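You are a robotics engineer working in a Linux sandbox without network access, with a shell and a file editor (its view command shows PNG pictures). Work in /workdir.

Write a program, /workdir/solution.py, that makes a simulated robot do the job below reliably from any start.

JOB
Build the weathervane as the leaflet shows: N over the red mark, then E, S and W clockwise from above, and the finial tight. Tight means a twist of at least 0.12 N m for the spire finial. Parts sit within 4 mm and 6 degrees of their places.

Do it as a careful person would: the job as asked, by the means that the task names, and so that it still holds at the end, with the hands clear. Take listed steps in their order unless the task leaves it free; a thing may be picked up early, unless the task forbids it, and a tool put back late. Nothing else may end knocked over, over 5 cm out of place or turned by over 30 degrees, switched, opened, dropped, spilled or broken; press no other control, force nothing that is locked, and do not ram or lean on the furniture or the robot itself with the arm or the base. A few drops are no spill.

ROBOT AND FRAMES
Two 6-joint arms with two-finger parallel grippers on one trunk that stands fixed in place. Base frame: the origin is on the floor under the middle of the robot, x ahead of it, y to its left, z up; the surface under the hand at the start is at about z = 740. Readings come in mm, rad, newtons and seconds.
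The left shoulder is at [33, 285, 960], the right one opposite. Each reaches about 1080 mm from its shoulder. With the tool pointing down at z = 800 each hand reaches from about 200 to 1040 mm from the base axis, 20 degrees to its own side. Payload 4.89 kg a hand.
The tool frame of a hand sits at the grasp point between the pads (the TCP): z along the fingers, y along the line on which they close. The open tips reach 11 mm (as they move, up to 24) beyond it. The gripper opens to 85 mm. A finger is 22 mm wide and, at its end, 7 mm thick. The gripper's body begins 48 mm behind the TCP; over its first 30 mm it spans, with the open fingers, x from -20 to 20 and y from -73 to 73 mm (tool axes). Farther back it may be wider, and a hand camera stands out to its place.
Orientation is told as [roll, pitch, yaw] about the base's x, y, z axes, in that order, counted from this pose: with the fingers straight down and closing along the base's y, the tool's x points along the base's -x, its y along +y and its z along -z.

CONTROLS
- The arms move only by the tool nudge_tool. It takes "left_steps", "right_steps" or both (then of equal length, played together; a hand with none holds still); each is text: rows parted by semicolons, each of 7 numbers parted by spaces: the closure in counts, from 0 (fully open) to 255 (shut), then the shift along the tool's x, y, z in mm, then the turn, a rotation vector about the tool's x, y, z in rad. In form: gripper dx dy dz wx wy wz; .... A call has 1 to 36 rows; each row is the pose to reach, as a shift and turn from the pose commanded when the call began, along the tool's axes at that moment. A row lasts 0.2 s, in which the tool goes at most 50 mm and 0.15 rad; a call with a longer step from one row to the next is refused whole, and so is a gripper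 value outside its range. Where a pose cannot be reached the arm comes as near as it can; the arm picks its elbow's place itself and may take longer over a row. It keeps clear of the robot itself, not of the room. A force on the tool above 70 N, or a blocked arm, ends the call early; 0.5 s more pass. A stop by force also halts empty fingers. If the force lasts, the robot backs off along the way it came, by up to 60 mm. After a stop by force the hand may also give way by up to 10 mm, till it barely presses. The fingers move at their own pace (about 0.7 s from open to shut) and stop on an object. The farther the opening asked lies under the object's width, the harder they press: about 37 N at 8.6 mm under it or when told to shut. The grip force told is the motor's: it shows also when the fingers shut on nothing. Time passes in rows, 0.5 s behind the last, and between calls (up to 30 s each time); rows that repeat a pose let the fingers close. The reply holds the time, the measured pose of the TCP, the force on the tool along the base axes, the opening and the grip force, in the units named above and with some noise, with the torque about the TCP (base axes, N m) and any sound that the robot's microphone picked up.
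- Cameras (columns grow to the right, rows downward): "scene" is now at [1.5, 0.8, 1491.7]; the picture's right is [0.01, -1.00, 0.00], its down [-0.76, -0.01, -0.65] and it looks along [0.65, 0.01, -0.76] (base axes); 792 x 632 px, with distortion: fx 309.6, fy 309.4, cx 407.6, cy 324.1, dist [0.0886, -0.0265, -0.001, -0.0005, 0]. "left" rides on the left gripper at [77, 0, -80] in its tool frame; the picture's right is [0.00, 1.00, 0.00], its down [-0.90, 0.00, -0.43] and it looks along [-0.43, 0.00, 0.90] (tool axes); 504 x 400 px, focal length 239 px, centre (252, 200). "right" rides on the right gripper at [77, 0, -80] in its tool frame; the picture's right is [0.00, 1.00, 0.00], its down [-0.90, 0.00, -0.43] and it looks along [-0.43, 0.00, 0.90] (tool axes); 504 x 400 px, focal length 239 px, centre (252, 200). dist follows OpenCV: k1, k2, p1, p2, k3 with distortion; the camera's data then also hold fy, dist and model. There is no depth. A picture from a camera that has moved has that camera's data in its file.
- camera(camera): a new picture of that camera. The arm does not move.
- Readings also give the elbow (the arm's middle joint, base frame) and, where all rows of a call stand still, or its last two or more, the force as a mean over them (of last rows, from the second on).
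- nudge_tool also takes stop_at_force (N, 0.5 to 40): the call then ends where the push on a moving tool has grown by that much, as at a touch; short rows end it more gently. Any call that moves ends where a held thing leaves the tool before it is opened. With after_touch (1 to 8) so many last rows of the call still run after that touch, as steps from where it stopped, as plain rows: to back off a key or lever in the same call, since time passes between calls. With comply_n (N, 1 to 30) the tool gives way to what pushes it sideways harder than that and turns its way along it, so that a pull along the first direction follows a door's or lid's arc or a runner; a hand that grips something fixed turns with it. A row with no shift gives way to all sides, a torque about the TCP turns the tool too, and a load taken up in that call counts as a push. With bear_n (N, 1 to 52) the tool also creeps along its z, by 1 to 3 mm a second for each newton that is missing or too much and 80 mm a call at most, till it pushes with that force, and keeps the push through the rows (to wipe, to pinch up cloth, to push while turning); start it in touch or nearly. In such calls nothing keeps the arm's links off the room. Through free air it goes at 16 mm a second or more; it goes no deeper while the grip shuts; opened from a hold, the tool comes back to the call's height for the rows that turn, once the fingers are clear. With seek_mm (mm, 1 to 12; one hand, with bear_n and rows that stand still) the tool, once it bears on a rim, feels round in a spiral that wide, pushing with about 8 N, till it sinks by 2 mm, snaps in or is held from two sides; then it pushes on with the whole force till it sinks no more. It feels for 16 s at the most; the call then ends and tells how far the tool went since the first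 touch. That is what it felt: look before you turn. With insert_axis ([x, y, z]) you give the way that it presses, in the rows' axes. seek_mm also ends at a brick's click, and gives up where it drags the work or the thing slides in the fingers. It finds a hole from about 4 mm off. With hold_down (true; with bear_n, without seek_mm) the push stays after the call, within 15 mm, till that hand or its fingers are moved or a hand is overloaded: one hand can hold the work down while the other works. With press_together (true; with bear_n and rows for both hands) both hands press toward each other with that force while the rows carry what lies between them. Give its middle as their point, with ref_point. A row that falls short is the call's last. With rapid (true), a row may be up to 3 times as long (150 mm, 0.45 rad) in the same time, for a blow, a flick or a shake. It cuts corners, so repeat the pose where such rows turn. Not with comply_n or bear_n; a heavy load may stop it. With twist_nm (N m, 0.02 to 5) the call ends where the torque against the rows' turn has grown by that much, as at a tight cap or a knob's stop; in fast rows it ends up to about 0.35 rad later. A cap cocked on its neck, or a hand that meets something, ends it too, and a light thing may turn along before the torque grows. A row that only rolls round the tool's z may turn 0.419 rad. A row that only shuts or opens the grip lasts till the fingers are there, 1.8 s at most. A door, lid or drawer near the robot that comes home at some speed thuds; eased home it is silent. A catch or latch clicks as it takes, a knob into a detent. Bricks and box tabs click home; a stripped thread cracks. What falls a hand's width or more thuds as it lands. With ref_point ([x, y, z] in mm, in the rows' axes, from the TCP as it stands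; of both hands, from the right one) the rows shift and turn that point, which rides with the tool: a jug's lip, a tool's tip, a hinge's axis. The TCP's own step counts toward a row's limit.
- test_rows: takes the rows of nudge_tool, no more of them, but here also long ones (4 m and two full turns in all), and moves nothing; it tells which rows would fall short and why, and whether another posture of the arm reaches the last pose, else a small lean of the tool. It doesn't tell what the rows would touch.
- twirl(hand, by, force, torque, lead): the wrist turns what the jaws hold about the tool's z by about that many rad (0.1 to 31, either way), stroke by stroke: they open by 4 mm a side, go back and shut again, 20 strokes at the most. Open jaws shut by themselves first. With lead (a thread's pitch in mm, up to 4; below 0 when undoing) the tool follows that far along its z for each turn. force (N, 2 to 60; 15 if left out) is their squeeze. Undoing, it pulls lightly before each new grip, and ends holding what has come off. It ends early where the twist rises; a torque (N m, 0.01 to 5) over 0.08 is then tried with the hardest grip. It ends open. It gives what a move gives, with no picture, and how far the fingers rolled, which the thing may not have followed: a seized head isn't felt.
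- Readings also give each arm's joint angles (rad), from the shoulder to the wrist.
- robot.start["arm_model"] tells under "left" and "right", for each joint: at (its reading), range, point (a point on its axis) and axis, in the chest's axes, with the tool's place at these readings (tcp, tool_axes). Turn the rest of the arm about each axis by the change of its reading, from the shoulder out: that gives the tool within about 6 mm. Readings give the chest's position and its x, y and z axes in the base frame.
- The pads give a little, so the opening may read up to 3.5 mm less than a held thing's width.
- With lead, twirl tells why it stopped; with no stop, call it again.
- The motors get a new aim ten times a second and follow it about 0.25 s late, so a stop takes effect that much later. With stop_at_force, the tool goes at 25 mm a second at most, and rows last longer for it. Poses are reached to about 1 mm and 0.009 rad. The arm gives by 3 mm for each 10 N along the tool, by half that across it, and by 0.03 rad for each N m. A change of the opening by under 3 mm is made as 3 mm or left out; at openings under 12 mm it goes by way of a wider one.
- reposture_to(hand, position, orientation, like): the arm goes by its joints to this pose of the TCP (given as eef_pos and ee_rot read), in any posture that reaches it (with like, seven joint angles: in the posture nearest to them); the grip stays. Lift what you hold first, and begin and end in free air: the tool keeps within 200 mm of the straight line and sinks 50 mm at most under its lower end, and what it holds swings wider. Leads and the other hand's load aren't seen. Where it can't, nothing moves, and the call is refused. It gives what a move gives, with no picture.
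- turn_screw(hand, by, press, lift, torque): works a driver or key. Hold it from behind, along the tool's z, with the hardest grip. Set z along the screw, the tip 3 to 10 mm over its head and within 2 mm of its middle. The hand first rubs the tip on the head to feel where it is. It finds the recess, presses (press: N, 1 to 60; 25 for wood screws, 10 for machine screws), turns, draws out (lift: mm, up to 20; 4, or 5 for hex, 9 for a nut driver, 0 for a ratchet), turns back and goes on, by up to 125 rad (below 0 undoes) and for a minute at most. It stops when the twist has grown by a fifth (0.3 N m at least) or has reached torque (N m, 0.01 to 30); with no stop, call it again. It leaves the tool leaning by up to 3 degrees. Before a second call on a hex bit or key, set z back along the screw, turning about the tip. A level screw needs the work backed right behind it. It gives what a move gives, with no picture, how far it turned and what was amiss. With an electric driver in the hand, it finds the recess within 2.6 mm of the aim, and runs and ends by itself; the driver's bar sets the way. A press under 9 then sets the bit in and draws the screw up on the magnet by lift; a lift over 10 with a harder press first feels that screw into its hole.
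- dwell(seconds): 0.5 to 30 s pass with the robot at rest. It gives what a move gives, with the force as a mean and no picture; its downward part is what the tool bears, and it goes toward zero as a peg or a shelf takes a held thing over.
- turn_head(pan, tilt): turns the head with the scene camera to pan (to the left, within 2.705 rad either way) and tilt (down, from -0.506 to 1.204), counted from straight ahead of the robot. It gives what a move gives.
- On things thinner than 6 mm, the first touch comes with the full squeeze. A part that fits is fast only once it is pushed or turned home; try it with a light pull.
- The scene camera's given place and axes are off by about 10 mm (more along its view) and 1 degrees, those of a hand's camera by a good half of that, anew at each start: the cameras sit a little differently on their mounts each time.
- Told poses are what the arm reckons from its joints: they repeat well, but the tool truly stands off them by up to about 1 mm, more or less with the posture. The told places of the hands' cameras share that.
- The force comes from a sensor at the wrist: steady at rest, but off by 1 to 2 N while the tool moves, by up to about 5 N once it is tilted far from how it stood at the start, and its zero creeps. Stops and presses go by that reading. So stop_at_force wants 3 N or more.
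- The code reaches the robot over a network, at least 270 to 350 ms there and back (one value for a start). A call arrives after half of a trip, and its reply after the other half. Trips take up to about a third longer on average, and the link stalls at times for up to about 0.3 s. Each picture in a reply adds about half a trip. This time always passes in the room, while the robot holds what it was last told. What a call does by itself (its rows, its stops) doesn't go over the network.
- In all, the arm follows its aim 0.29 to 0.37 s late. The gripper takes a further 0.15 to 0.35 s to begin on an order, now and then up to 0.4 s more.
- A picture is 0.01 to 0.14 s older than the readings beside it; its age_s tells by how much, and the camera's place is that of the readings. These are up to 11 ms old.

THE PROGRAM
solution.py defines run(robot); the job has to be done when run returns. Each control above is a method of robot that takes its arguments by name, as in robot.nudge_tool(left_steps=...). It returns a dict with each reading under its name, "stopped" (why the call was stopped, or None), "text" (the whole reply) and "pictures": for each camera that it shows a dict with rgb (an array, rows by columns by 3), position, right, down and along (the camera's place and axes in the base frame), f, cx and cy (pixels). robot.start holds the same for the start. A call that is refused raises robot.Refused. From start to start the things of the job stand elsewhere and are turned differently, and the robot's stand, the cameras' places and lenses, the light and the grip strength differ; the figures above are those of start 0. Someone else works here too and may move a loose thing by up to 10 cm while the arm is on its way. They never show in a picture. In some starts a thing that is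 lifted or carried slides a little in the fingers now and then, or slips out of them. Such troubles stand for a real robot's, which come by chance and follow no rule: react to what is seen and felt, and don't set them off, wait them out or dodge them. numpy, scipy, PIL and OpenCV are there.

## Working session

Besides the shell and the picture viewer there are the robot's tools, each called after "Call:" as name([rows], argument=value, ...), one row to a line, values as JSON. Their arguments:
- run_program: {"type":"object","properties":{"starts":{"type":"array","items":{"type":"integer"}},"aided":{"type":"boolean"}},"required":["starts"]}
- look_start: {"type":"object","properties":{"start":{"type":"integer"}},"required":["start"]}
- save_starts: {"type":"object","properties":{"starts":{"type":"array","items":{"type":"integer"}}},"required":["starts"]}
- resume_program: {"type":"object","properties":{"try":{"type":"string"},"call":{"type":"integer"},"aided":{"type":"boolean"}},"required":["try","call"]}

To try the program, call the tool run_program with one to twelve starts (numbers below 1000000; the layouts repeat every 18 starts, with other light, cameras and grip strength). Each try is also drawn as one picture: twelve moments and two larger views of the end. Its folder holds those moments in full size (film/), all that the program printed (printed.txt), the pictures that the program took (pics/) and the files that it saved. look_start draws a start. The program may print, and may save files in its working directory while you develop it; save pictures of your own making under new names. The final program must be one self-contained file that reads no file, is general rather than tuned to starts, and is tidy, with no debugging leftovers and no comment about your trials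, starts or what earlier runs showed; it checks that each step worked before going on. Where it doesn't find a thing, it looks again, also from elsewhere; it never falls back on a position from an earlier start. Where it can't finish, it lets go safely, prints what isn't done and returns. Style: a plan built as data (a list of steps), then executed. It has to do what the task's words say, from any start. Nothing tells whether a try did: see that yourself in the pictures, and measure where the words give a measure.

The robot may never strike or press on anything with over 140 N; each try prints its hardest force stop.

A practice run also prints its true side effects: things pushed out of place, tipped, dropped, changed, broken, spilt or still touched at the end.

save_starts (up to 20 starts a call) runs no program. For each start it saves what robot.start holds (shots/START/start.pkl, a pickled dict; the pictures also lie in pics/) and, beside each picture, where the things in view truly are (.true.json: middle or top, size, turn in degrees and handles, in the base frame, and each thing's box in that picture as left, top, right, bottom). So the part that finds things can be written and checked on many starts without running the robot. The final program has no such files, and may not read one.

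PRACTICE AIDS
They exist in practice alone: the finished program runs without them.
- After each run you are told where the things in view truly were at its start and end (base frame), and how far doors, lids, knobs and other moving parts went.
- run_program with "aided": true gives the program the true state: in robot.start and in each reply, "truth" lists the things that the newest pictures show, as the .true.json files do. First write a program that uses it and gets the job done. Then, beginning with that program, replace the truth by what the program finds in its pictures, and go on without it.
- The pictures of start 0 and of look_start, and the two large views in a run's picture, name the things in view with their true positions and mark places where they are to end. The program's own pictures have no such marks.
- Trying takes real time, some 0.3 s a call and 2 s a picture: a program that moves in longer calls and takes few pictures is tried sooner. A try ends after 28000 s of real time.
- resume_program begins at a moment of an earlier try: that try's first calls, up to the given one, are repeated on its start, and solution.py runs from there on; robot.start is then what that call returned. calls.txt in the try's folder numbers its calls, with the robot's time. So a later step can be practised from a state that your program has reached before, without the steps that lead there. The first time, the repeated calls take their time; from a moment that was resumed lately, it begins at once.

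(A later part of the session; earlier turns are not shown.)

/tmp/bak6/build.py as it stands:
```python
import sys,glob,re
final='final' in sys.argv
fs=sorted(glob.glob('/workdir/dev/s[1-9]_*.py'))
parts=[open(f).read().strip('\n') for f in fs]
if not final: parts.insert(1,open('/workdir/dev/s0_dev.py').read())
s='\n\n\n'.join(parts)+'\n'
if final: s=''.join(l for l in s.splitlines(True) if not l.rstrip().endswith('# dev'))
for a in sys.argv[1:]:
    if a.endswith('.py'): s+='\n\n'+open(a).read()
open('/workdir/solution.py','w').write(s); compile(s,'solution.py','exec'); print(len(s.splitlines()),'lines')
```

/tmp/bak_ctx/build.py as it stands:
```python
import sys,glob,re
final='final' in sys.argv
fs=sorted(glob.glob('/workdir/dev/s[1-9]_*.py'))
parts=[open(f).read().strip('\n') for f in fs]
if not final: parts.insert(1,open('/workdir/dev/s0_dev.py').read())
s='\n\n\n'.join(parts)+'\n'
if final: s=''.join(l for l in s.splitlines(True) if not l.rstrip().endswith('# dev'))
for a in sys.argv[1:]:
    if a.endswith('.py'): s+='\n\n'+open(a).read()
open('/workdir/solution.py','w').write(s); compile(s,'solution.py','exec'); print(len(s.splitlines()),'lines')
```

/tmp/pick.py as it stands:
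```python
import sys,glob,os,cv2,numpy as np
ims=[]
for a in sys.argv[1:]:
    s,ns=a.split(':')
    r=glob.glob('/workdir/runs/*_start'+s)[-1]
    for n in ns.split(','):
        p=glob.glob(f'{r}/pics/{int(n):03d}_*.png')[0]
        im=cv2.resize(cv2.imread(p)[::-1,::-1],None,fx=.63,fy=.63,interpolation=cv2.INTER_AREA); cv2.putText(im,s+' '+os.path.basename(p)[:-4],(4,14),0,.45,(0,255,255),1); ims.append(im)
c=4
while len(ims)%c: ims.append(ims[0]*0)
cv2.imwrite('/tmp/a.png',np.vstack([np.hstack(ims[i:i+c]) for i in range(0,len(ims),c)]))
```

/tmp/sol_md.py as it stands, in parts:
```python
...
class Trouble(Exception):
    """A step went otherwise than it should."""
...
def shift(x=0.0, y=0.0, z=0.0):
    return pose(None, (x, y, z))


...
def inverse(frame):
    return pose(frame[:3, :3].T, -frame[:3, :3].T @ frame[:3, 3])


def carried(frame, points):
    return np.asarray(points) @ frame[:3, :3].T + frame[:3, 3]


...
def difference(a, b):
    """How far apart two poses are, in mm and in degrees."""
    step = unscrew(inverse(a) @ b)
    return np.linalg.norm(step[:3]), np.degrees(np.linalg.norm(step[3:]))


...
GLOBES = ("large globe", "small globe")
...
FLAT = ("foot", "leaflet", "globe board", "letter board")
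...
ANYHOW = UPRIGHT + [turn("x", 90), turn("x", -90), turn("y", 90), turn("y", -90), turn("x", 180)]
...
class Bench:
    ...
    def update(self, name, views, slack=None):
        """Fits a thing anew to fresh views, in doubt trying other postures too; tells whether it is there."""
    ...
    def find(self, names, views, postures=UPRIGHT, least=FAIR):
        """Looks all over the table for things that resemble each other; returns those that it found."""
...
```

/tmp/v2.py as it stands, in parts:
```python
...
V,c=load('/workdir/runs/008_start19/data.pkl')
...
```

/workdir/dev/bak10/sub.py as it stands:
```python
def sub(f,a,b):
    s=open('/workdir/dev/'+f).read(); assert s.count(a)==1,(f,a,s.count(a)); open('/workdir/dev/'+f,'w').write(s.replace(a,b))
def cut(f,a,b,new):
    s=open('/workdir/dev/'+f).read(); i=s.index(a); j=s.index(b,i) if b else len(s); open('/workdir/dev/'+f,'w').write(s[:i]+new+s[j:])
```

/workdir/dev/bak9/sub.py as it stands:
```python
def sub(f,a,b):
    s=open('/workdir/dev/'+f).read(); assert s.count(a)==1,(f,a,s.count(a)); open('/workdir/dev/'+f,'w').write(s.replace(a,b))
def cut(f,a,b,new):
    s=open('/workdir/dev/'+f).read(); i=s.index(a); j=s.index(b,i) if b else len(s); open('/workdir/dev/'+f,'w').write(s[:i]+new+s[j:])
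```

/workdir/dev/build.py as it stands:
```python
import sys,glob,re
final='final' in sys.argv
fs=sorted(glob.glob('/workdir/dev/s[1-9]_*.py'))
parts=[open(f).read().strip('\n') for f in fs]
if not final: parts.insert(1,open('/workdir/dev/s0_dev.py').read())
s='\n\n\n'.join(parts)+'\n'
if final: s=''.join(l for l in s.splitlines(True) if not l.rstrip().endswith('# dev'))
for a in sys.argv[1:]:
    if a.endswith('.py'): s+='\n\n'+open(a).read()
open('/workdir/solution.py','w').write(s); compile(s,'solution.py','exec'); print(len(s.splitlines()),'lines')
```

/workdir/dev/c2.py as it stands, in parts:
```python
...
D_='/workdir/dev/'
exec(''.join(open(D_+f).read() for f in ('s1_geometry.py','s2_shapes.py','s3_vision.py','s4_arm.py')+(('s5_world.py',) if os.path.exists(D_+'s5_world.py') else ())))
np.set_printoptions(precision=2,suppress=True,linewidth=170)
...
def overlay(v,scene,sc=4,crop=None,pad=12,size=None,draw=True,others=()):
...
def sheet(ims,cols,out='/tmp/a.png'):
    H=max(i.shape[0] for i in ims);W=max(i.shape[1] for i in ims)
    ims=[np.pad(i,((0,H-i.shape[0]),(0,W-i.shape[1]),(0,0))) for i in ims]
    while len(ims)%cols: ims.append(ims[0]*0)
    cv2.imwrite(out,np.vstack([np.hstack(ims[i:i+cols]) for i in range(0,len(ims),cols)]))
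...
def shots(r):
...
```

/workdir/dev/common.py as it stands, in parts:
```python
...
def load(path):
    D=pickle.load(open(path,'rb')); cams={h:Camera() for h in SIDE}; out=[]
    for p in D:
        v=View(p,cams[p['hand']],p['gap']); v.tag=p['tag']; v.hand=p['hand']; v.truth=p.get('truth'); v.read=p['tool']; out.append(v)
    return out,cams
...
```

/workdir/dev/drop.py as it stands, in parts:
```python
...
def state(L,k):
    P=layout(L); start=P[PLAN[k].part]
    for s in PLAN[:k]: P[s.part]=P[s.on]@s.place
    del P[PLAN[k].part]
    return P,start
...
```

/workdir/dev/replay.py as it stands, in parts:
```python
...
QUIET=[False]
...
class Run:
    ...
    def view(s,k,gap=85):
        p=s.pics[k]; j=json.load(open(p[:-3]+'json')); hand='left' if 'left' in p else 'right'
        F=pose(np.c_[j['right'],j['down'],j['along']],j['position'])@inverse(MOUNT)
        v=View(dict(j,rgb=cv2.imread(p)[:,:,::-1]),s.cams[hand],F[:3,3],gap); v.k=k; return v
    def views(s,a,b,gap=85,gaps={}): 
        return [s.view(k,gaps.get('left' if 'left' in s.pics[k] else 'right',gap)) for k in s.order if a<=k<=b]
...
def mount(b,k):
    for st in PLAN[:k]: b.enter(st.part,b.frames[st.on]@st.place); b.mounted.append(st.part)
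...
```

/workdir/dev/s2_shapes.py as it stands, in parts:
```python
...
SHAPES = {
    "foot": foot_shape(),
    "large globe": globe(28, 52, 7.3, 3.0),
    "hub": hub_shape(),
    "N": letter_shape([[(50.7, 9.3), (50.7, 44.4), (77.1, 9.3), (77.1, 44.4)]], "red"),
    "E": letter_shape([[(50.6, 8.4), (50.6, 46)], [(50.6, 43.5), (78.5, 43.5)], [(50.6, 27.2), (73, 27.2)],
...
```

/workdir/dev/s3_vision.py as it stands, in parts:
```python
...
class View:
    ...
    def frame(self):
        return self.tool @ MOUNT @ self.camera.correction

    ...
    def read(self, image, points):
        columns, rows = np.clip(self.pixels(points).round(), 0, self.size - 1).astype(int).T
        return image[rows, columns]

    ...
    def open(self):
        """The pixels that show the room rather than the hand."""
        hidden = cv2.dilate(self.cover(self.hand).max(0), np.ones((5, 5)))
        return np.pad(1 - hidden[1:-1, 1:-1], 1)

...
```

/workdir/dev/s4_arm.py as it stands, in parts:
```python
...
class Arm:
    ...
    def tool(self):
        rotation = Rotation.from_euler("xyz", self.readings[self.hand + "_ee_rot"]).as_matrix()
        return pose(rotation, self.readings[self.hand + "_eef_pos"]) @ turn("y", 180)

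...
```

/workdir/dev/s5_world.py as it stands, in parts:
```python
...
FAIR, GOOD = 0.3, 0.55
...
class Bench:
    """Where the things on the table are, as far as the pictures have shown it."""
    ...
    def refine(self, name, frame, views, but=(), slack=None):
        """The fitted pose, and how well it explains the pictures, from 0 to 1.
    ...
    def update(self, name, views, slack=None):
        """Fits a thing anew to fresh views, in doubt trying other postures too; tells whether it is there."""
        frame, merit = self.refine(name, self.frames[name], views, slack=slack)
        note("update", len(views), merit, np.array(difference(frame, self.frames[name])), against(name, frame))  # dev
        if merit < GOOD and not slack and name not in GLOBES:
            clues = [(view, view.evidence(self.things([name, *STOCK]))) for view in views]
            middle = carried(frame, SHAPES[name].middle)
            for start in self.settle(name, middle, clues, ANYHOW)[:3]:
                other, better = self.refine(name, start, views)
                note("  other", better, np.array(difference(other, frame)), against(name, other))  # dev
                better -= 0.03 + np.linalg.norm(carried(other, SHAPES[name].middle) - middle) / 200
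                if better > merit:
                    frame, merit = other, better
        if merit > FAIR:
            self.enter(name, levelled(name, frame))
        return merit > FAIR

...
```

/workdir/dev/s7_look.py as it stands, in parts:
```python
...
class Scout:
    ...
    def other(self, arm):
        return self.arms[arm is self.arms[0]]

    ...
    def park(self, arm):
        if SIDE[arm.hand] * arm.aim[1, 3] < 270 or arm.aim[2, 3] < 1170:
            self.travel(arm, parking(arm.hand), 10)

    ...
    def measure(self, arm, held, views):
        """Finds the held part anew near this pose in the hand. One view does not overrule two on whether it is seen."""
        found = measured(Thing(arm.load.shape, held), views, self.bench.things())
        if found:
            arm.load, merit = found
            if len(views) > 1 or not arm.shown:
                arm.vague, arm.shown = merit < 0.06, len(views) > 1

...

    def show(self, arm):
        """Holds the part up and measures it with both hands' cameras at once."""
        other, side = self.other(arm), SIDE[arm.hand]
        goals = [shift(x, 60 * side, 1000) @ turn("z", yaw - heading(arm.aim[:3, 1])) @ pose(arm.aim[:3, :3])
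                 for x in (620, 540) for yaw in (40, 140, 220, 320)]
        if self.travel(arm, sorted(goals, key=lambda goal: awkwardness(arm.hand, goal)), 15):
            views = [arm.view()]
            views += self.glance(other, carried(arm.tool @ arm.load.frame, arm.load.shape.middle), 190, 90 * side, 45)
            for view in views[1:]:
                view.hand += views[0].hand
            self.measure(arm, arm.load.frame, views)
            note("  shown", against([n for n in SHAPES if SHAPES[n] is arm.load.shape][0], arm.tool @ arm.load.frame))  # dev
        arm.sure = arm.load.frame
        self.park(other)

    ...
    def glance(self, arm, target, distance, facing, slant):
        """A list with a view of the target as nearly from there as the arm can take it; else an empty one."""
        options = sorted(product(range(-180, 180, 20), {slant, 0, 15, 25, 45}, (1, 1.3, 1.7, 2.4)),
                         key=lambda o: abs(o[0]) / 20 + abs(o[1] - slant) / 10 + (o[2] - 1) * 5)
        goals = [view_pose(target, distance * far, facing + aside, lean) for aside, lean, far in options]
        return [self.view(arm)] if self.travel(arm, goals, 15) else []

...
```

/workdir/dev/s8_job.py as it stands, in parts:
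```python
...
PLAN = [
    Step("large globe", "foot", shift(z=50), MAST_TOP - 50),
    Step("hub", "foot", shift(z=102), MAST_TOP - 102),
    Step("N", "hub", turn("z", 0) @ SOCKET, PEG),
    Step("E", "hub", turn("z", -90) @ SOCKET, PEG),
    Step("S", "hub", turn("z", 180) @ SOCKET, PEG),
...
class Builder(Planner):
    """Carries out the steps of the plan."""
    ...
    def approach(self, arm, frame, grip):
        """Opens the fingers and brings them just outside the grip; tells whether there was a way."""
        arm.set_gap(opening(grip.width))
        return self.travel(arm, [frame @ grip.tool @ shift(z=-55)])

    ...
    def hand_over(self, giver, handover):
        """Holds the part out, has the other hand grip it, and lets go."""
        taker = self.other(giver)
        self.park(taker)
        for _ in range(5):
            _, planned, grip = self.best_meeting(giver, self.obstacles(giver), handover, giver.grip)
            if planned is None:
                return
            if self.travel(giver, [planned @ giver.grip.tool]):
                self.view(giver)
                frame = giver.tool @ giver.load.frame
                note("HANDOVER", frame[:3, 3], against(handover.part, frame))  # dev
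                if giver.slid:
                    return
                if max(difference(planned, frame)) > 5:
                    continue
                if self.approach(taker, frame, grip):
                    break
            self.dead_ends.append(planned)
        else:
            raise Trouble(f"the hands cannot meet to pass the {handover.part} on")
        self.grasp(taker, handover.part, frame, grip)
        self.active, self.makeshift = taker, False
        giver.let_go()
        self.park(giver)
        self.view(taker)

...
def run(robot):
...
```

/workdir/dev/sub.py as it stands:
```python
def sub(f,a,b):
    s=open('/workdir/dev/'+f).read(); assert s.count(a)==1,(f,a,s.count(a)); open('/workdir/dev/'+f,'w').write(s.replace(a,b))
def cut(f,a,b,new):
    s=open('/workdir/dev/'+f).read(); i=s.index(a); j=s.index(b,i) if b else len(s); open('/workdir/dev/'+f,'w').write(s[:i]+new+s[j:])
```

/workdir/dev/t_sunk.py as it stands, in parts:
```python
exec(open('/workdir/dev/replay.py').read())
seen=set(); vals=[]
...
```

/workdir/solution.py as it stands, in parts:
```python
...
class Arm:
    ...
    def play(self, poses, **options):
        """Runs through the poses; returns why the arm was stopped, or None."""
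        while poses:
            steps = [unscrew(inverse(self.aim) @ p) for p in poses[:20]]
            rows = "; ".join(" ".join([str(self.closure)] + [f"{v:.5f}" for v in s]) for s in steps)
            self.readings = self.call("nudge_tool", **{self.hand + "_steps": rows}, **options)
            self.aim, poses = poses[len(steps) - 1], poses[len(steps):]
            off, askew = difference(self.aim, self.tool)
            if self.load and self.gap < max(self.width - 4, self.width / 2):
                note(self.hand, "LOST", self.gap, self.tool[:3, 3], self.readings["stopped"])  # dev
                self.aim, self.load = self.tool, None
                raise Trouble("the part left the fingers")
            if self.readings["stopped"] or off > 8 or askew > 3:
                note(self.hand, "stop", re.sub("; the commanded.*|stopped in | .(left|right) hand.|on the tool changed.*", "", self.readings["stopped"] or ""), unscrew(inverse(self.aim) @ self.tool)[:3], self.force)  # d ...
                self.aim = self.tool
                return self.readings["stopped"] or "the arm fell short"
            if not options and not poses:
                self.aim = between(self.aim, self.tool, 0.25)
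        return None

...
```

```bash
cd /workdir/dev; cp final_v5.py ../solution.py; python digest.py 050; awk -F'[][]' '$2>=18 && $2<=32' ../runs/050_start194/log.txt | cut -c1-130 | sed 's/  */ /g'; cat res.py
```

```text
== 050_start194 206
   [71] load 1 0.10 [-0.1 -0. -0.1 -0. 0. 0. ]
   [84] put STOPOVER [480. 0. 740.] 0 0 [0. 0.]
   [90] lower True [-0.6 0.4 0.7] [0.3 0.6 6.9]
== 050_start202 294
   [5] find ['foot'] [0.3] ['foot@[589.7 68. 740. ]']
   [27] left LOST 62.00 [789.9 133.7 796.7] stopped in row 2 (left hand): the held thing left the tool; the commanded pose is now the measured one
   [27] TROUBLE the part left the fingers
   [36] before 0.02 [1.6 2.9]
   [36] TROUBLE the hub has moved
   [42] check 0.05 hub@[799.5 115.6 760.9]
   [47] HANDOVER [ 464.2 -128.5 943.6] hub@[ 464.2 -128.5 943.6]
   [48] load 1 0.39 [-0.8 0.1 -0.3 -0. -0.4 0.1]
   [49] load 1 0.27 [ 0.5 0.1 -0.5 -0.1 3.3 -0. ]
   [49] lower True [ 1.5 -0.8 2.6] [ 0.8 -0.4 114. ]
   [49] lower True [ 1.6 -0.6 2.4] [ 0.7 -0.5 113.9]
   [49] MISS
   [50] load 1 0.23 [ 0.5 0.1 0.7 0. 5.3 -0. ]
   [52] load 2 0.36 [-0.1 0. -1.4 -0.1 -2.2 0. ]
   [52] shown hub@[544.1 -55.3 980.5]
   [53] load 1 0.29 [ 0.3 0. 0.1 -0. 0.3 -0. ]
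   [53] lower True [-0.9 -0.8 18. ] [-0.6 -0.3 5.9]
   [55] update 2 0.18 [1. 0.5] hub@[586.6 67.7 842.9]
   [58] HANDOVER [724.9 11.3 847.4] hub@[724.9 11.3 847.4]
   [96] put STOPOVER [420. 400. 740.] 0 0 [0. 0.]
   [109] load 1 0.10 [-0.2 0. -1.2 0. 0.2 0. ]
   [123] lower True [-0.2 -0.4 2.3] [-0. 0.2 6.5]
[19] update 2 0.83 [0.4 0.6] large globe@[572.2 -47.6 740.1]
[19] bore 1.26 0.95
[19] update 2 0.83 [0.4 0.9] large globe@[572.2 -47.7 740.2]
[19] move large globe right 10.82 [-4.9 0. 31. ] 56 slant 44
[20] before 0.89 [0.6 1. ]
[20] final [0.1 0.1] large globe@[571.1 -47.9 740. ]
[20] gap 54.30 [ 0.1 -0.1 0.2 0. -0. -0.1] [ 0.2 -1.7 3.2]
[20] weight large globe [ 0.1 -0.9 1.1]
[21] load 1 0.63 [ 0.1 0. -0.1 0. 0. -0. ]
[21] held large globe@[571.2 -48.1 786.3]
[21] put direct [0. 0.]
[22] load 1 0.65 [ 0.1 -0.1 -0. 0. 0. -0. ]
[22] held large globe@[721.7 -62.2 979.9]
[22] update 1 0.81 [0.3 0. ] foot@[717.3 -80.9 740.5]
[22] spare 312.32
[22] lower False [0. 0. 4.9] [0.6 0.5 0.3]
[24] update 2 0.62 [0.8 1.6] large globe@[717.7 -80.3 790.1]
[26] update 2 0.88 [0.4 0.4] hub@[570.2 341.1 753.7]
[26] move hub left 21.08 [-5.9 0. 20.6] 77 slant 42
[27] before 0.77 [0.6 0.4]
[27] final [0. 0.2] hub@[570.2 341.1 753.7]
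[27] gap 77.20 [-0. -0.3 0.1 0. 0.2 0. ] [-0.9 -0.7 -1.7]
[27] weight hub [0.6 0.6 2. ]
[28] load 1 0.84 [ 0.2 -0.3 0.1 0.2 0.1 0. ]
[28] held hub@[570.2 341.5 799.3]
[28] put direct [0. 0.]
[29] load 1 0.75 [ 0.1 -0.4 0.3 0.1 0.1 0.1]
[29] held hub@[736.9 -84.7 979.1]
[29] update 1 0.48 [0.2 0.1] foot@[717.5 -81. 740. ]
[29] spare 196.73
[29] lower False [-1.5 -0.6 6.6] [0.5 0. 0.8]
[31] update 2 0.74 [0.9 0.4] hub@[717.6 -81. 842.9]
"""python res.py RUN CALL [extra.py]: builds solution.py so that it resumes after a camera call of that run"""
import sys,glob,pickle,base64,subprocess
r=glob.glob(f'/workdir/runs/{sys.argv[1]}*')[0]; call=int(sys.argv[2]); S=[]; f=open(r+'/shots.pkl','rb')
try:
    while 1: S.append(pickle.load(f))
except EOFError: pass
n=sum(1 for l in open(r+'/calls.txt') if 'camera' in l and int(l.split()[0])<=call)
allc=sum(1 for l in open(r+'/calls.txt') if 'camera' in l); n-=allc-len(S)
last={p['hand']:p for p in S}; p=S[min(n,len(S)-1)] if len(sys.argv)>4 else S[n-1]
st=dict(frames=p['frames'],table=p.get('table',[[250,-660],[1070,656.]]),mounted=p.get('mounted',[]),cams={h:(last[h]['correction'],last[h]['tone']) for h in last},load=p['load'],hand=p['hand'])
open('/tmp/state.py','w').write(f'''STATE=pickle.loads(base64.b64decode({base64.b64encode(pickle.dumps(st))!r}))
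def restore(self,*a):
    self.bench.frames=dict(STATE['frames']); self.bench.table=np.array(STATE['table']); self.bench.mounted=list(STATE['mounted']); self.floor=TABLE
    for a in self.arms:
        if a.hand in STATE['cams']: a.camera.correction,a.camera.tone=STATE['cams'][a.hand]
        a.closure=255 if a.readings[a.hand+'_grip_force']>5 else int(np.clip(round(255*(1-a.gap/85)),0,255))
    self.bench.last_seen={{n:carried(f,SHAPES[n].middle) for n,f in self.bench.frames.items()}}
    self.active=[a for a in self.arms if a.hand==STATE['hand']][0]
    if STATE['load'] is not None:
        self.active.load=Thing(SHAPES[[s.part for s in PLAN if s.part not in self.bench.frames][0]],STATE['load']); self.active.width=self.active.gap; self.active.sure=STATE['load']
    SKIP.extend(STATE['mounted'])
SKIP=[]
_co=Builder.carry_out
def carry_out(self,step):
    if step.part in SKIP: SKIP.remove(step.part)
    else: _co(self,step)
Builder.carry_out=carry_out
Builder.survey=restore
''')
print(r,'shot',n-1,st['mounted']); subprocess.run(['python','/workdir/dev/build.py','/tmp/state.py']+sys.argv[3:4])
```

```bash
cd /workdir/dev; grep "^\[71\]" ../runs/050_start194/log.txt | cut -c1-100| head -2; grep "^\[109\]" ../runs/050_start202/log.txt | cut -c1-100| head -2; awk -F'[][]' '$2>=33 && $2<=64' ../runs/050_start202/log.txt | grep -v "check 0.[4-9]\|spare\|weight\|stop row" | cut -c1-120 | sed 's/  */ /g'
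cat > /tmp/mk194.py <<'E'
exec(open('/workdir/dev/replay.py').read())
import base64,subprocess
R=Run('049_start194'); QUIET[0]=True; b=R.survey()
n='large globe'; b.update(n,[R.view(55),R.view(57)]); f=b.frames.pop(n)
held=inverse(R.view(61,70).tool@shift(z=55))@f
st=dict(frames=b.frames,table=b.table,mounted=[],cams={h:(c.correction,c.tone) for h,c in R.cams.items()},load=held,hand='right')
src=open('/workdir/dev/res.py').read(); a=src.index("open('/tmp/state.py'"); e=src.index("print(r,'shot'")
exec(src[a:e])
open('/tmp/x194.py','w').write('''
del PLAN[6:]
_r=Builder.survey
def survey(self):
    _r(self); self.view(self.active)
Builder.survey=survey
_c=Builder.carry_out
def co(self,step):
    if step.part=="hub": raise Trouble("practice ends")
    _c(self,step)
Builder.carry_out=co
''')
subprocess.run(['python','/workdir/dev/build.py','/tmp/state.py','/tmp/x194.py'])
E
python /tmp/mk194.py
```

```text
[71] load 1 0.10 [-0.1 -0.  -0.1 -0.   0.   0. ]
[71]   held ring@[739.1 -77.1 971.2]
[109] load 1 0.10 [-0.2  0.  -1.2  0.   0.2  0. ]
[109]   held ring@[605.3  77.7 972.8]
[33] find ['hub'] [0.7] ['hub@[792.6 124.5 761.1]']
[35] update 2 0.63 [1.1 1.5] hub@[792.5 123.4 760.6]
[35] move hub left 68.57 [-0. -0. 3.3] 77 slant 180
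[36] before 0.02 [1.6 2.9]
[36] TROUBLE the hub has moved
[42] check 0.05 hub@[799.5 115.6 760.9]
[42] find ['hub'] [0.7] ['hub@[840.8 96.6 760.9]']
[44] update 2 0.64 [1.4 0.9] hub@[840. 95.6 761.4]
[44] move hub left 69.05 [-0. -0. 3.3] 77 slant 180
[45] before 0.57 [0.5 0.7]
[45] final [0.2 0.4] hub@[840. 95.5 761.2]
[45] gap 77.20 [-0.1 -0.3 -0. 0.3 -0.1 0.1] [-0.3 0. 0.5]
[46] load 1 0.55 [-0.2 -0.4 0.4 -0.1 -0.7 0. ]
[46] held hub@[840.2 95. 806.5]
[47] load 1 0.47 [ 0. -0.4 0.1 0. 0.1 0. ]
[47] held hub@[ 464.2 -128.5 943.6]
[47] HANDOVER [ 464.2 -128.5 943.6] hub@[ 464.2 -128.5 943.6]
[47] gap 77.20 [-0.1 0.1 -0.5 -0. -0.1 0. ] [-2.8 -0.3 -1.7]
[48] load 1 0.39 [-0.8 0.1 -0.3 -0. -0.4 0.1]
[48] held hub@[ 464.8 -129.1 943.9]
[48] put direct [0. 0.]
[49] load 1 0.27 [ 0.5 0.1 -0.5 -0.1 3.3 -0. ]
[49] held hub@[584.9 86.5 978.3]
[49] update 1 0.68 [0.8 0. ] foot@[587.1 67.2 740. ]
[49] lower True [ 1.5 -0.8 2.6] [ 0.8 -0.4 114. ]
[49] lower True [ 1.6 -0.6 2.4] [ 0.7 -0.5 113.9]
[49] MISS
[50] load 1 0.23 [ 0.5 0.1 0.7 0. 5.3 -0. ]
[50] held hub@[587.6 67.2 970.3]
[52] load 2 0.36 [-0.1 0. -1.4 -0.1 -2.2 0. ]
[52] shown hub@[544.1 -55.3 980.5]
[52] put direct [0. 0.]
[53] load 1 0.29 [ 0.3 0. 0.1 -0. 0.3 -0. ]
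[53] held hub@[584.4 87.8 978.6]
[53] update 1 0.67 [0.4 0. ] foot@[587. 67.6 740. ]
[53] right stop [-4.7 0.1 -7. ] [ 1.4 -1.4 14.8]
[53] lower True [-0.9 -0.8 18. ] [-0.6 -0.3 5.9]
[53] right stop [ 4.7 -0.4 7. ] [ 2.3 -0.3 -1. ]
[55] update 2 0.18 [1. 0.5] hub@[586.6 67.7 842.9]
[55] other 0.87 [ 25.4 179.9] hub@[586.4 67.7 868.3]
[55] other 0.13 [ 24.8 147.1] hub@[577.3 75.3 846.6]
[55] other 0.14 [ 17.9 176.5] hub@[590.4 67.9 850.9]
[55] move hub left 52.90 [-7.5 -0. 5.7] 77 slant 130
[56] before 0.62 [0.5 0.6]
[56] final [0.1 0.2] hub@[586.3 67.8 868.2]
[56] gap 77.20 [-0.4 -0.3 -0.1 0.1 0.1 -0.2] [1.6 0.5 0.9]
[57] load 1 0.64 [-0.4 -0.3 0.1 0.2 1. 0.1]
[57] held hub@[587.2 67.2 972. ]
[58] load 1 0.81 [ 0.2 -0.2 0.9 0.1 1. -0.2]
[58] held hub@[724.9 11.3 847.4]
[58] HANDOVER [724.9 11.3 847.4] hub@[724.9 11.3 847.4]
[58] gap 77.20 [ 0.2 0. -0. 0.1 0.1 -0. ] [ 1.7 -0.3 0.7]
[59] load 1 0.76 [ 0.2 -0.6 0.2 -0.1 -0.1 0.1]
[59] held hub@[725.3 10.8 847.5]
[59] put direct [0. 0.]
[60] load 1 0.68 [-0.2 -0.5 0.2 -0.2 -0.4 -0.1]
[60] held hub@[584.2 87.8 978.1]
[60] update 1 0.66 [0.2 0. ] foot@[587. 67.4 740. ]
[60] lower False [-0.9 -0.8 9. ] [-0.5 -0. 1.4]
[62] update 2 0.75 [1.2 0.7] hub@[586.3 67.3 843. ]
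[64] update 2 0.78 [2.1 1.4] N@[ 673.9 -338.4 776.7]
[64] letter [93 25 22 38]
[64] move N right 31.33 [11.6 0. 27.4] 12 slant 12
2207 lines
```

Call:
resume_program(try="049_start194", call=55)

```text
start 194: the program ran to its end; ended at 253 s after 50 calls; force stops 0; side effects: none; picture: runs/051_start194/film.png
truly, at the start (base frame, mm): weathervane foot middle [718.0, -81.0, 850.0], turned -75.0 degrees; large globe middle [571.0, -48.0, 766.0], turned 56.0 degrees; compass hub middle [569.0, 345.0, 765.0], turned 10.0 degrees; small globe middle [920.0, 180.0, 758.0], turned 157.0 degrees; nylon bearing ring middle [722.0, 278.0, 774.0], turned -71.0 degrees; wind arrow middle [798.0, 316.0, 793.0], turned -71.0 degrees; north arm middle [713.0, -367.0, 789.0], turned -56.0 degrees; east arm middle [518.0, -345.0, 789.0], turned -56.0 degrees; south arm middle [588.0, -450.0, 789.0], turned -56.0 degrees; west arm middle [644.0, -264.0, 789.0], turned -56.0 degrees; spire finial middle [665.0, 93.0, 762.0], turned -47.0 degrees; globe board middle [715.0, 268.0, 766.0], turned -71.0 degrees; letter board middle [613.0, -352.0, 758.0], turned -56.0 degrees; weathervane leaflet middle [983.0, -390.0, 873.0], turned -90.0 degrees
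truly, at the end (base frame, mm): weathervane foot middle [718.0, -81.0, 850.0], turned -75.0 degrees; large globe middle [717.0, -81.0, 816.0], turned -152.0 degrees; compass hub middle [569.0, 345.0, 765.0], turned 10.0 degrees; small globe middle [920.0, 180.0, 758.0], turned 157.0 degrees; nylon bearing ring middle [722.0, 278.0, 774.0], turned -71.0 degrees; wind arrow middle [798.0, 316.0, 793.0], turned -71.0 degrees; north arm middle [713.0, -367.0, 789.0], turned -56.0 degrees; east arm middle [518.0, -345.0, 789.0], turned -56.0 degrees; south arm middle [588.0, -450.0, 789.0], turned -56.0 degrees; west arm middle [644.0, -264.0, 789.0], turned -56.0 degrees; spire finial middle [665.0, 93.0, 762.0], turned -47.0 degrees
Stopped because practice ends. Not fitted: hub, N, E, S, W.
```

```bash
cd /workdir/dev; cp final_v5.py ../solution.py; grep -v "spare\|weight" ../runs/051_start194/log.txt | cut -c1-120 | sed 's/  */ /g'; python - <<'E'
exec(open('/workdir/dev/c2.py').read())
S=shots('050_start202'); sh=SHAPES['hub']; ims=[]
for i in (43,44,45,46,48,49):
    v=S[i]
    f=S[45].frames['hub'] if i<46 else v.tool@S[i+1 if i in(46,48,49) else i].p['load']
    ims.append(overlay(v,[(sh,f)],size=400))
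sheet(ims,3); print(S[45].frames['hub'])
E
grep -n '"hub"' s2_shapes.py; sed -n '/^def hub/,/^$/p' s2_shapes.py
```

```text
[0] load 1 0.02 [-0. 0. -0.2 -0. -0. -0. ]
[0] slid 0.59 [ 0.7 -0. 22.7 -0. 0.1 -0. ]
[0] held large globe@[570.1 -48.5 763.8]
[2] load 2 0.74 [ 2.6 0. -0.6 0. 0.1 0. ]
[2] shown large globe@[540.5 -59.6 946.9]
[2] put STOPOVER [ 480. -100. 740.] 0 0 [0. 0.]
[3] load 1 0.73 [-0.1 -0. -0.1 -0. -0. -0. ]
[3] held large globe@[479.1 -80. 769.9]
[3] right stop row 10: the force [-3.5 -0.4 -3.3] [ 0.6 -0.5 3.8]
[3] lower True [0.7 0.7 1.3] [ 0.4 -0.2 2.3]
[5] update 2 0.45 [9.8 9.2] large globe@[ 488. -105.5 741.7]
[5] bore 0.90 0.76
[5] update 2 0.67 [0. 0.4] large globe@[498. -89.4 750.1]
[5] move large globe right 15.54 [-4.9 0. 31. ] 56 slant 44
[6] before 0.94 [0.7 3.1]
[6] final [0.4 0.7] large globe@[497.8 -89.2 750.3]
[6] gap 55.70 [-0.4 0.1 -0.2 0.1 -0.2 0.1] [0.2 0. 0.5]
[7] load 1 0.75 [ 0.1 -0.1 -0. -0. 0.3 -0. ]
[7] held large globe@[498. -88.7 796.2]
[7] put direct [0. 0.]
[8] load 1 0.66 [ 0.2 -0.1 0.4 0. 0.2 -0. ]
[8] held large globe@[722.2 -62.5 980.1]
[8] update 1 0.77 [1.9 0. ] foot@[717.4 -80.7 741. ]
[8] lower False [1.8 0.5 5.6] [ 0.2 -0.1 0.4]
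[10] update 2 0.62 [0.5 1.4] large globe@[717.5 -81.2 790.2]
[[ -0.94  -0.35   0.   840.01]
 [ -0.35   0.94  -0.    95.57]
 [  0.    -0.    -1.   761.36]
 [  0.     0.     0.     1.  ]]
200:    "hub": hub_shape(),
234:    turns = [turn("z", yaw) for yaw in range(0, 360, 90 if name == "hub" else 15 if name in ROUND else 360)]
def hub_shape():
    spoke = [box((11, 26), (-3.5, 3.5), (0, 13), "brass"),
             square(6.5, (0, SOCKET_TOP), "brass").placed(shift(SOCKET_OUT)),
             square(3.4, (SOCKET_TOP - 2.1, SOCKET_TOP - 2), "hole", UP).placed(shift(SOCKET_OUT))]
    return Shape([post(12, (0, 26), "brass")]
                 + [s.placed(turn("z", a)) for a in (0, 90, 180, 270) for s in spoke])
```

View /tmp/a.png

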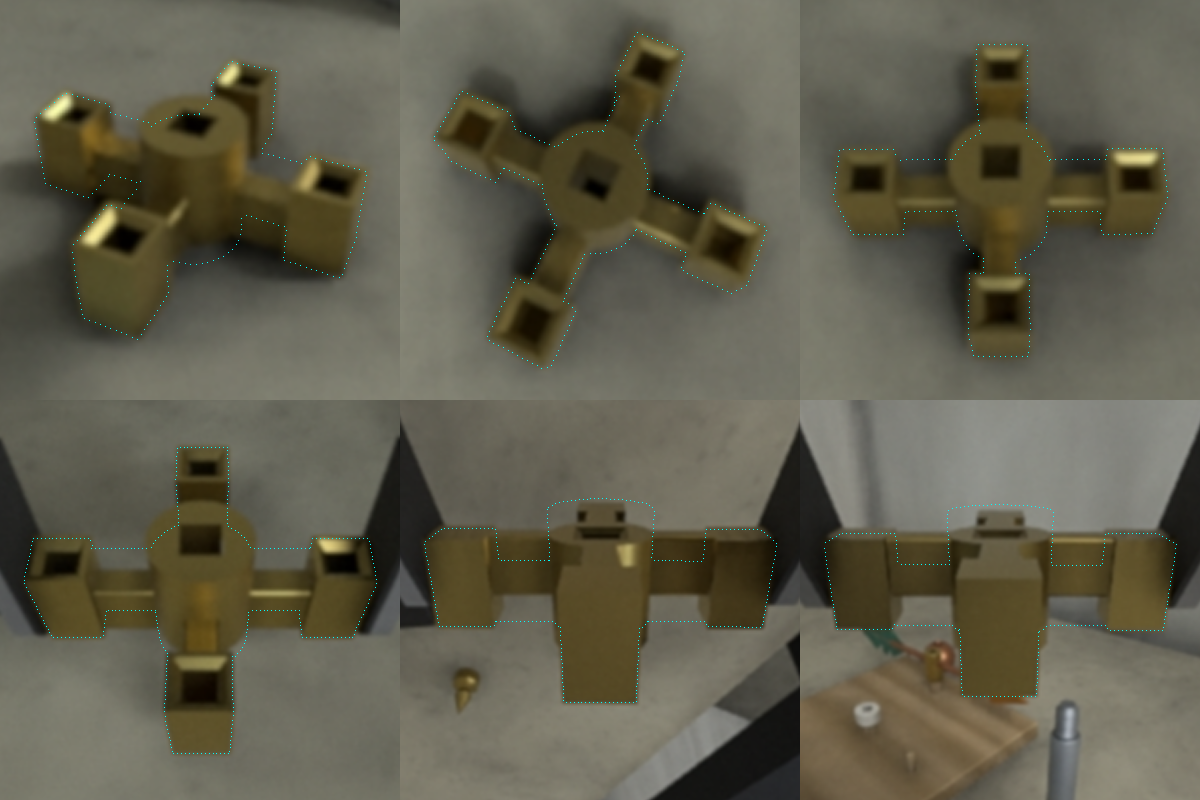

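```bash
cd /workdir/dev; python - <<'E'
exec(open('sub.py').read())
sub('s5_world.py','''        """Fits a thing anew to fresh views, in doubt trying other postures too; tells whether it is there."""''','''        """Fits a thing anew to fresh views; tells whether it is there.

        If it fits poorly or seems to have fallen over, other postures are tried too.
        """''')
sub('s5_world.py','''        if merit < GOOD and not slack and name not in GLOBES:''','''        if (merit < GOOD or frame[2, 2] < 0.5) and not slack and name not in GLOBES:''')
E
cat > t_upd.py <<'E'
"""Replays close looks at parts that were believed not upright."""
exec(open('/workdir/dev/c2.py').read())
import multiprocessing as mp, re, time
def note(*a): pass
def against(*a): pass
def one(r):
    try: S=shots(os.path.basename(r))
    except Exception as e: return []
    out=[]; done=set()
    for l in open(r+'/log.txt').read().splitlines():
        m=re.match(r'\[(\d+)\] +update 2 ([\d.]+) .*\] ([a-zA-Z ]+)@',l)
        if not m or m[3] in GLOBES or m[3] in FLAT or m[1] in done: continue
        k=int(m[1]); name=m[3]; done.add(m[1])
        p=S[k].p
        if name not in p['frames'] or p['frames'][name][2,2]>0.5: continue
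        b=Bench(); b.frames=dict(p['frames']); b.mounted=list(p.get('mounted',[])); V=S[k-1:k+1]
        f0,m0=b.refine(name,b.frames[name],V); t=time.process_time()
        b.update(name,V); f=b.frames[name]; m1=b.refine(name,f,V)[1]
        out.append('%s [%d] %s logged %s plain %.2f zz %.2f -> %.2f zz %.2f  d %.1f a %.0f  %.1fs'%(r[-12:],k,name,m[2],m0,f0[2,2],m1,f[2,2],*difference(f0,f),time.process_time()-t))
    return out
with mp.Pool(2) as p:
    R=p.map(one,[os.path.dirname(f) for f in sorted(glob.glob('/workdir/runs/0[345]*/shots.pkl'))],1)
print('\n'.join(x for o in R for x in o))
E
OMP_NUM_THREADS=1 python t_upd.py
```

```text
043_start139 [35] hub logged 0.68 plain 0.68 zz -1.00 -> 0.84 zz 1.00  d 20.4 a 180  0.4s
046_start135 [93] ring logged 0.68 plain 0.68 zz -0.96 -> 0.72 zz -0.96  d 0.0 a 0  0.4s
047_start169 [84] arrow logged 0.66 plain 0.66 zz 0.01 -> 0.66 zz 0.01  d 0.0 a 0  0.4s
047_start169 [101] arrow logged 0.67 plain 0.67 zz 0.01 -> 0.67 zz 0.01  d 0.0 a 0  0.4s
047_start169 [110] arrow logged 0.67 plain 0.67 zz 0.00 -> 0.67 zz 0.00  d 0.0 a 0  0.4s
050_start202 [35] hub logged 0.63 plain 0.63 zz -1.00 -> 0.75 zz 1.00  d 20.6 a 180  0.4s
050_start202 [44] hub logged 0.64 plain 0.64 zz -1.00 -> 0.73 zz 1.00  d 21.4 a 180  0.4s
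```

```bash
cd /workdir/dev; python - <<'E'
exec(open('sub.py').read())
sub('s5_world.py','''        If it fits poorly or seems to have fallen over, other postures are tried too.
''','''        Other postures are tried too if it fits poorly, seems to have fallen over, or is the hub, whose outline is much
        the same upside down.
''')
sub('s5_world.py','''(merit < GOOD or frame[2, 2] < 0.5) and''','''(merit < GOOD or frame[2, 2] < 0.5 or name == "hub") and''')
E
sed -i "s/p\['frames'\]\[name\]\[2,2\]>0.5: continue/name!='hub': continue/; s/^print(.*/X=[x for o in R for x in o]; print(len(X)); print('\\\\n'.join(x for x in X if 'd 0.0 a 0' not in x and float(x.split(' d ')[1].split()[0])>1.5 or int(x.split(' a ')[1].split()[0])>3))/" t_upd.py; OMP_NUM_THREADS=1 python t_upd.py
```

```text
65
043_start139 [35] hub logged 0.68 plain 0.68 zz -1.00 -> 0.84 zz 1.00  d 20.4 a 180  0.5s
043_start139 [47] hub logged 0.26 plain 0.26 zz 1.00 -> 0.80 zz -1.00  d 25.0 a 180  0.5s
050_start202 [26] hub logged 0.70 plain 0.70 zz 1.00 -> 0.75 zz 1.00  d 0.6 a 180  0.3s
050_start202 [35] hub logged 0.63 plain 0.63 zz -1.00 -> 0.75 zz 1.00  d 20.6 a 180  0.3s
050_start202 [44] hub logged 0.64 plain 0.64 zz -1.00 -> 0.73 zz 1.00  d 21.4 a 180  0.4s
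050_start202 [55] hub logged 0.18 plain 0.18 zz 1.00 -> 0.88 zz -1.00  d 25.4 a 180  0.5s
```

```bash
cd /workdir/dev; python build.py final >/dev/null && cp ../solution.py final_v6.py; awk 'length>120' ../solution.py; cp final_v5.py ../solution.py; python /tmp/pick.py 202:412,414,419,422,424,438,440,442; awk '$1>=366 && $1<=420' ../runs/049_start202/calls.txt | sed 's/nudge_tool/n/; s/camera/c/; s/ s / /' | tr '\n' ';'
```

```text
366 842.6 n;367 843.0 c;368 848.0 n;369 859.7 n;370 862.4 n;371 862.8 c;372 868.5 n;373 871.5 n;374 871.8 c;375 876.9 n;376 877.3 c;377 882.8 n;378 894.1 n;379 897.2 n;380 897.6 c;381 899.8 n;382 904.1 n;383 905.4 dwell;384 908.1 n;385 910.6 n;386 914.9 n;387 920.0 n;388 922.0 n;389 922.4 c;390 925.2 n;391 925.6 c;392 928.1 n;393 928.4 c;394 939.7 n;395 945.0 n;396 945.4 c;397 947.0 n;398 952.1 n;399 954.1 n;400 955.4 dwell;401 958.1 n;402 960.6 n;403 965.7 n;404 967.1 n;405 970.7 n;406 973.1 n;407 973.4 c;408 976.3 n;409 976.7 c;410 979.3 n;411 979.6 c;412 983.2 n;413 985.3 n;414 985.7 c;415 988.4 n;416 988.8 c;417 991.5 n;418 991.9 c;419 1004.0 n;420 1007.3 n;
```

View /tmp/a.png

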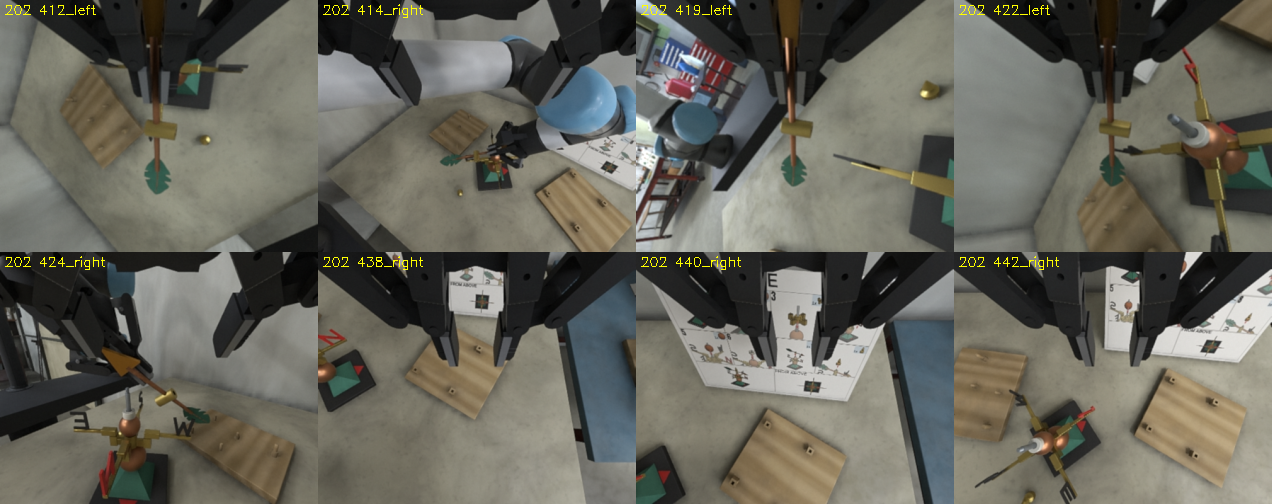

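```bash
cd /workdir/dev; python - <<'E'
exec(open('sub.py').read())
sub('s7_look.py','''            views = [arm.view()]
            views += self.glance(other, carried(arm.tool @ arm.load.frame, arm.load.shape.middle), 190, 90 * side, 45)
            for view in views[1:]:
                view.hand += views[0].hand
            self.measure(arm, arm.load.frame, views)
            note("  shown", against([n for n in SHAPES if SHAPES[n] is arm.load.shape][0], arm.tool @ arm.load.frame))  # dev
''','''            middle = carried(arm.tool @ arm.load.frame, arm.load.shape.middle)
            self.cross_check(arm, self.glance(other, middle, 190, 90 * side, 45))
''')
sub('s7_look.py','''    def show(self, arm):
''','''    def cross_check(self, arm, views):
        """Measures the held part in a new view together with these of the other hand."""
        own = arm.view()
        for view in views:
            view.hand += own.hand
        self.measure(arm, arm.load.frame, [own, *views])
        arm.sure = arm.load.frame
        note("  shown", against([n for n in SHAPES if SHAPES[n] is arm.load.shape][0], arm.tool @ arm.load.frame))  # dev

    def show(self, arm):
''')
sub('s8_job.py','''        """Holds the part out, has the other hand grip it, and lets go."""
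        taker = self.other(giver)
        self.park(taker)
        for _ in range(5):
''','''        """Holds the part out, has the other hand look at it and grip it, and lets go."""
        taker = self.other(giver)
        for _ in range(5):
            self.park(taker)
''')
sub('s8_job.py','''                if self.approach(taker, frame, grip):
                    break
''','''                if self.approach(taker, frame, grip):
                    self.cross_check(giver, [taker.view()])
                    frame = giver.tool @ giver.load.frame
                    if max(difference(planned, frame)) > 7:
                        continue
                    break
''')
E
sed -n '/def hand_over/,/def sight/p' s8_job.py
cat > /tmp/mk202.py <<'E'
exec(open('/workdir/dev/replay.py').read())
import base64,subprocess
R=Run('049_start202'); QUIET[0]=True; b=R.survey(); mount(b,8); QUIET[0]=False
b.frames.pop('arrow'); b.find(['arrow'],R.views(381,393,0),ANYHOW); b.update('arrow',[R.view(397),R.view(399)])
st=dict(frames=b.frames,table=b.table,mounted=b.mounted,cams={h:(c.correction,c.tone) for h,c in R.cams.items()},load=None,hand='left')
f=b.frames.pop('arrow'); st['load']=inverse(R.view(403,25).tool@shift(z=55))@f; print(inverse(st['load'])[:3,3])
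src=open('/workdir/dev/res.py').read(); a=src.index("open('/tmp/state.py'"); e=src.index("print(r,'shot'")
exec(src[a:e])
open('/tmp/x.py','w').write('''
_r=Builder.survey
def survey(self):
    _r(self); self.view(self.active)
Builder.survey=survey
_c=Builder.carry_out
def co(self,step):
    if step.part=="finial": raise Trouble("practice ends")
    _c(self,step)
Builder.carry_out=co
''')
subprocess.run(['python','/workdir/dev/build.py','/tmp/state.py','/tmp/x.py'])
print('call',[l for l in open(R.dir+'/calls.txt') if 'camera' in l][R.order.index(410)])
E
python /tmp/mk202.py
```

```text
    def hand_over(self, giver, handover):
        """Holds the part out, has the other hand look at it and grip it, and lets go."""
        taker = self.other(giver)
        for _ in range(5):
            self.park(taker)
            _, planned, grip = self.best_meeting(giver, self.obstacles(giver), handover, giver.grip)
            if planned is None:
                return
            if self.travel(giver, [planned @ giver.grip.tool]):
                self.view(giver)
                frame = giver.tool @ giver.load.frame
                note("HANDOVER", frame[:3, 3], against(handover.part, frame))  # dev
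                if giver.slid:
                    return
                if max(difference(planned, frame)) > 5:
                    continue
                if self.approach(taker, frame, grip):
                    self.cross_check(giver, [taker.view()])
                    frame = giver.tool @ giver.load.frame
                    if max(difference(planned, frame)) > 7:
                        continue
                    break
            self.dead_ends.append(planned)
        else:
            raise Trouble(f"the hands cannot meet to pass the {handover.part} on")
        self.grasp(taker, handover.part, frame, grip)
        self.active, self.makeshift = taker, False
        giver.let_go()
        self.park(giver)
        self.view(taker)

    def sight(self, arm, step):
2219 lines
    find ['arrow'] [0.64] ['arrow@[727. 190. 751.] yaw -69 tilt 72']
    update 2 0.55 [1.95 2.49] arrow@[728. 190. 752.] yaw -69 tilt 70
      other 0.55 [0.05 0.15] arrow@[728. 190. 752.] yaw -69 tilt 70
      other 0.56 [0.17 0.45] arrow@[728. 190. 752.] yaw -69 tilt 70
      other 0.52 [ 44.63 178.03] arrow@[768. 203. 767.] yaw -69 tilt 108
[ 51.32 -21.11  21.48]
call 363 832.6 s camera
```

Call:
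resume_program(try="049_start202", call=363)

```text
start 202: the program ran to its end; ended at 975 s after 52 calls; force stops 0; side effects: none; picture: runs/052_start202/film.png
truly, at the start (base frame, mm): weathervane foot middle [587.0, 67.0, 850.0], turned -55.0 degrees; large globe middle [641.0, 254.0, 784.0], turned 118.0 degrees; compass hub middle [793.0, 126.0, 753.0], turned -159.0 degrees; small globe middle [864.0, 372.0, 758.0], turned 26.0 degrees; nylon bearing ring middle [720.0, 331.0, 774.0], turned -98.0 degrees; wind arrow middle [806.0, 330.0, 793.0], turned -98.0 degrees; north arm middle [655.0, -371.0, 789.0], turned -120.0 degrees; east arm middle [588.0, -187.0, 789.0], turned -120.0 degrees; south arm middle [525.0, -296.0, 789.0], turned -120.0 degrees; west arm middle [717.0, -264.0, 789.0], turned -120.0 degrees; spire finial middle [447.0, 142.0, 762.0], turned 118.0 degrees; globe board middle [709.0, 325.0, 766.0], turned -98.0 degrees; letter board middle [623.0, -275.0, 758.0], turned -120.0 degrees
truly, at the end (base frame, mm): weathervane foot middle [587.0, 67.0, 850.0], turned -55.0 degrees; large globe middle [587.0, 67.0, 816.0], turned 88.0 degrees; compass hub middle [587.0, 67.0, 855.0], turned -145.0 degrees; small globe middle [587.0, 67.0, 886.0], turned -39.0 degrees; nylon bearing ring middle [587.0, 67.0, 910.0], turned -136.0 degrees; wind arrow middle [584.0, 71.0, 937.0], turned -55.0 degrees; north arm middle [626.0, 10.0, 876.0], turned -55.0 degrees; east arm middle [530.0, 28.0, 876.0], turned -145.0 degrees; south arm middle [547.0, 124.0, 876.0], turned 125.0 degrees; west arm middle [645.0, 107.0, 876.0], turned 35.0 degrees; spire finial middle [447.0, 142.0, 762.0], turned 118.0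 degrees
Stopped because practice ends. Not fitted: finial.
```

```bash
cd /workdir/dev; cp final_v5.py ../solution.py; grep -v "spare\|weight" ../runs/052_start202/log.txt | cut -c1-130 | sed 's/  */ /g'; python - <<'E'
exec(open('/workdir/dev/c2.py').read())
S=shots('052_start202'); sh=SHAPES['arrow']; ims=[]
L=[S[i] for i in range(min(len(S),12))]
for i,v in enumerate(L[:-1]):
    own=next((w for w in L[i+1:] if w.p['load'] is not None),None)
    if v.p['load'] is None:
        g=L[i+1]; nx=next((w for w in L[i+2:] if w.p['load'] is not None and w.p['hand']==g.p['hand']),g)
        if g.p['load'] is None: continue
        ims.append(overlay(v,[(sh,g.tool@nx.p['load'])],size=400))
sheet(ims[:3],3)
E
```

```text
[0] load 1 -0.01 [-1.1 -0.1 7.4 -0. -1.7 -0. ]
[0] held arrow@[730.9 187.7 789.2]
[2] load 2 0.06 [-2.8 -0.6 5.6 -0. -0.3 -0.1]
[2] slid 0.37 [ 12.6 -0.2 6.1 0.1 -29.9 -0.2]
[2] shown arrow@[505.7 99.1 946.8]
[3] load 1 0.26 [ 5.9 -0.1 -1.5 0.1 -5.8 -0. ]
[3] slid 0.43 [-0.8 -0. 8. 0.1 -4.2 -0. ]
[3] held arrow@[598.9 8.2 922.6]
[3] HANDOVER [598.8 8.2 922.6] arrow@[598.8 8.2 922.6]
[5] load 2 0.31 [ 6.8 -0.2 -6.6 0.2 -2.6 -0.1]
[5] slid 0.39 [ 4.2 -0.1 -12.8 0.1 -0.8 -0. ]
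[5] shown arrow@[511.6 74.4 938. ]
[6] load 1 0.42 [ 0.9 0. 2.2 0.1 -0.7 -0. ]
[6] held arrow@[606.4 8.9 927.1]
[6] HANDOVER [606.4 8.9 927. ] arrow@[606.4 8.9 927. ]
[8] load 2 0.36 [ 2.7 -0.2 -1. -0. -1.2 -0. ]
[8] shown arrow@[608. 8.7 927.5]
[8] gap 17.20 [ 0.4 -0.4 0.3 -0. -0.1 0. ] [ 1.6 -0.8 -1.5]
[9] load 1 0.60 [ 0. -0.4 -0.3 0.6 2.1 -0.7]
[9] held arrow@[608.3 7.7 927.5]
[9] put direct [0. 0.]
[10] load 1 0.61 [-0.1 -0.1 3.8 -0.1 -1.7 -0.4]
[10] held arrow@[610.6 67.1 968.2]
[10] update 1 0.64 [0.9 0.1] foot@[586.8 67.7 740.5]
[12] load 2 0.51 [ 1.6 -0.3 -2. -0. -5.8 0.1]
[12] shown arrow@[541.6 -57.9 971.5]
[12] put direct [0. 0.]
[13] load 1 0.62 [-0.1 0.3 -0.1 -0.1 0.8 -0. ]
[13] held arrow@[608.6 68.8 970.4]
[13] update 1 0.69 [0.2 0. ] foot@[586.6 67.7 740. ]
[13] lower False [-0.1 -1.1 4.8] [ 0.2 0.2 -0.2]
[15] update 2 0.59 [1.8 1.8] arrow@[587.7 67.4 914.7]
```

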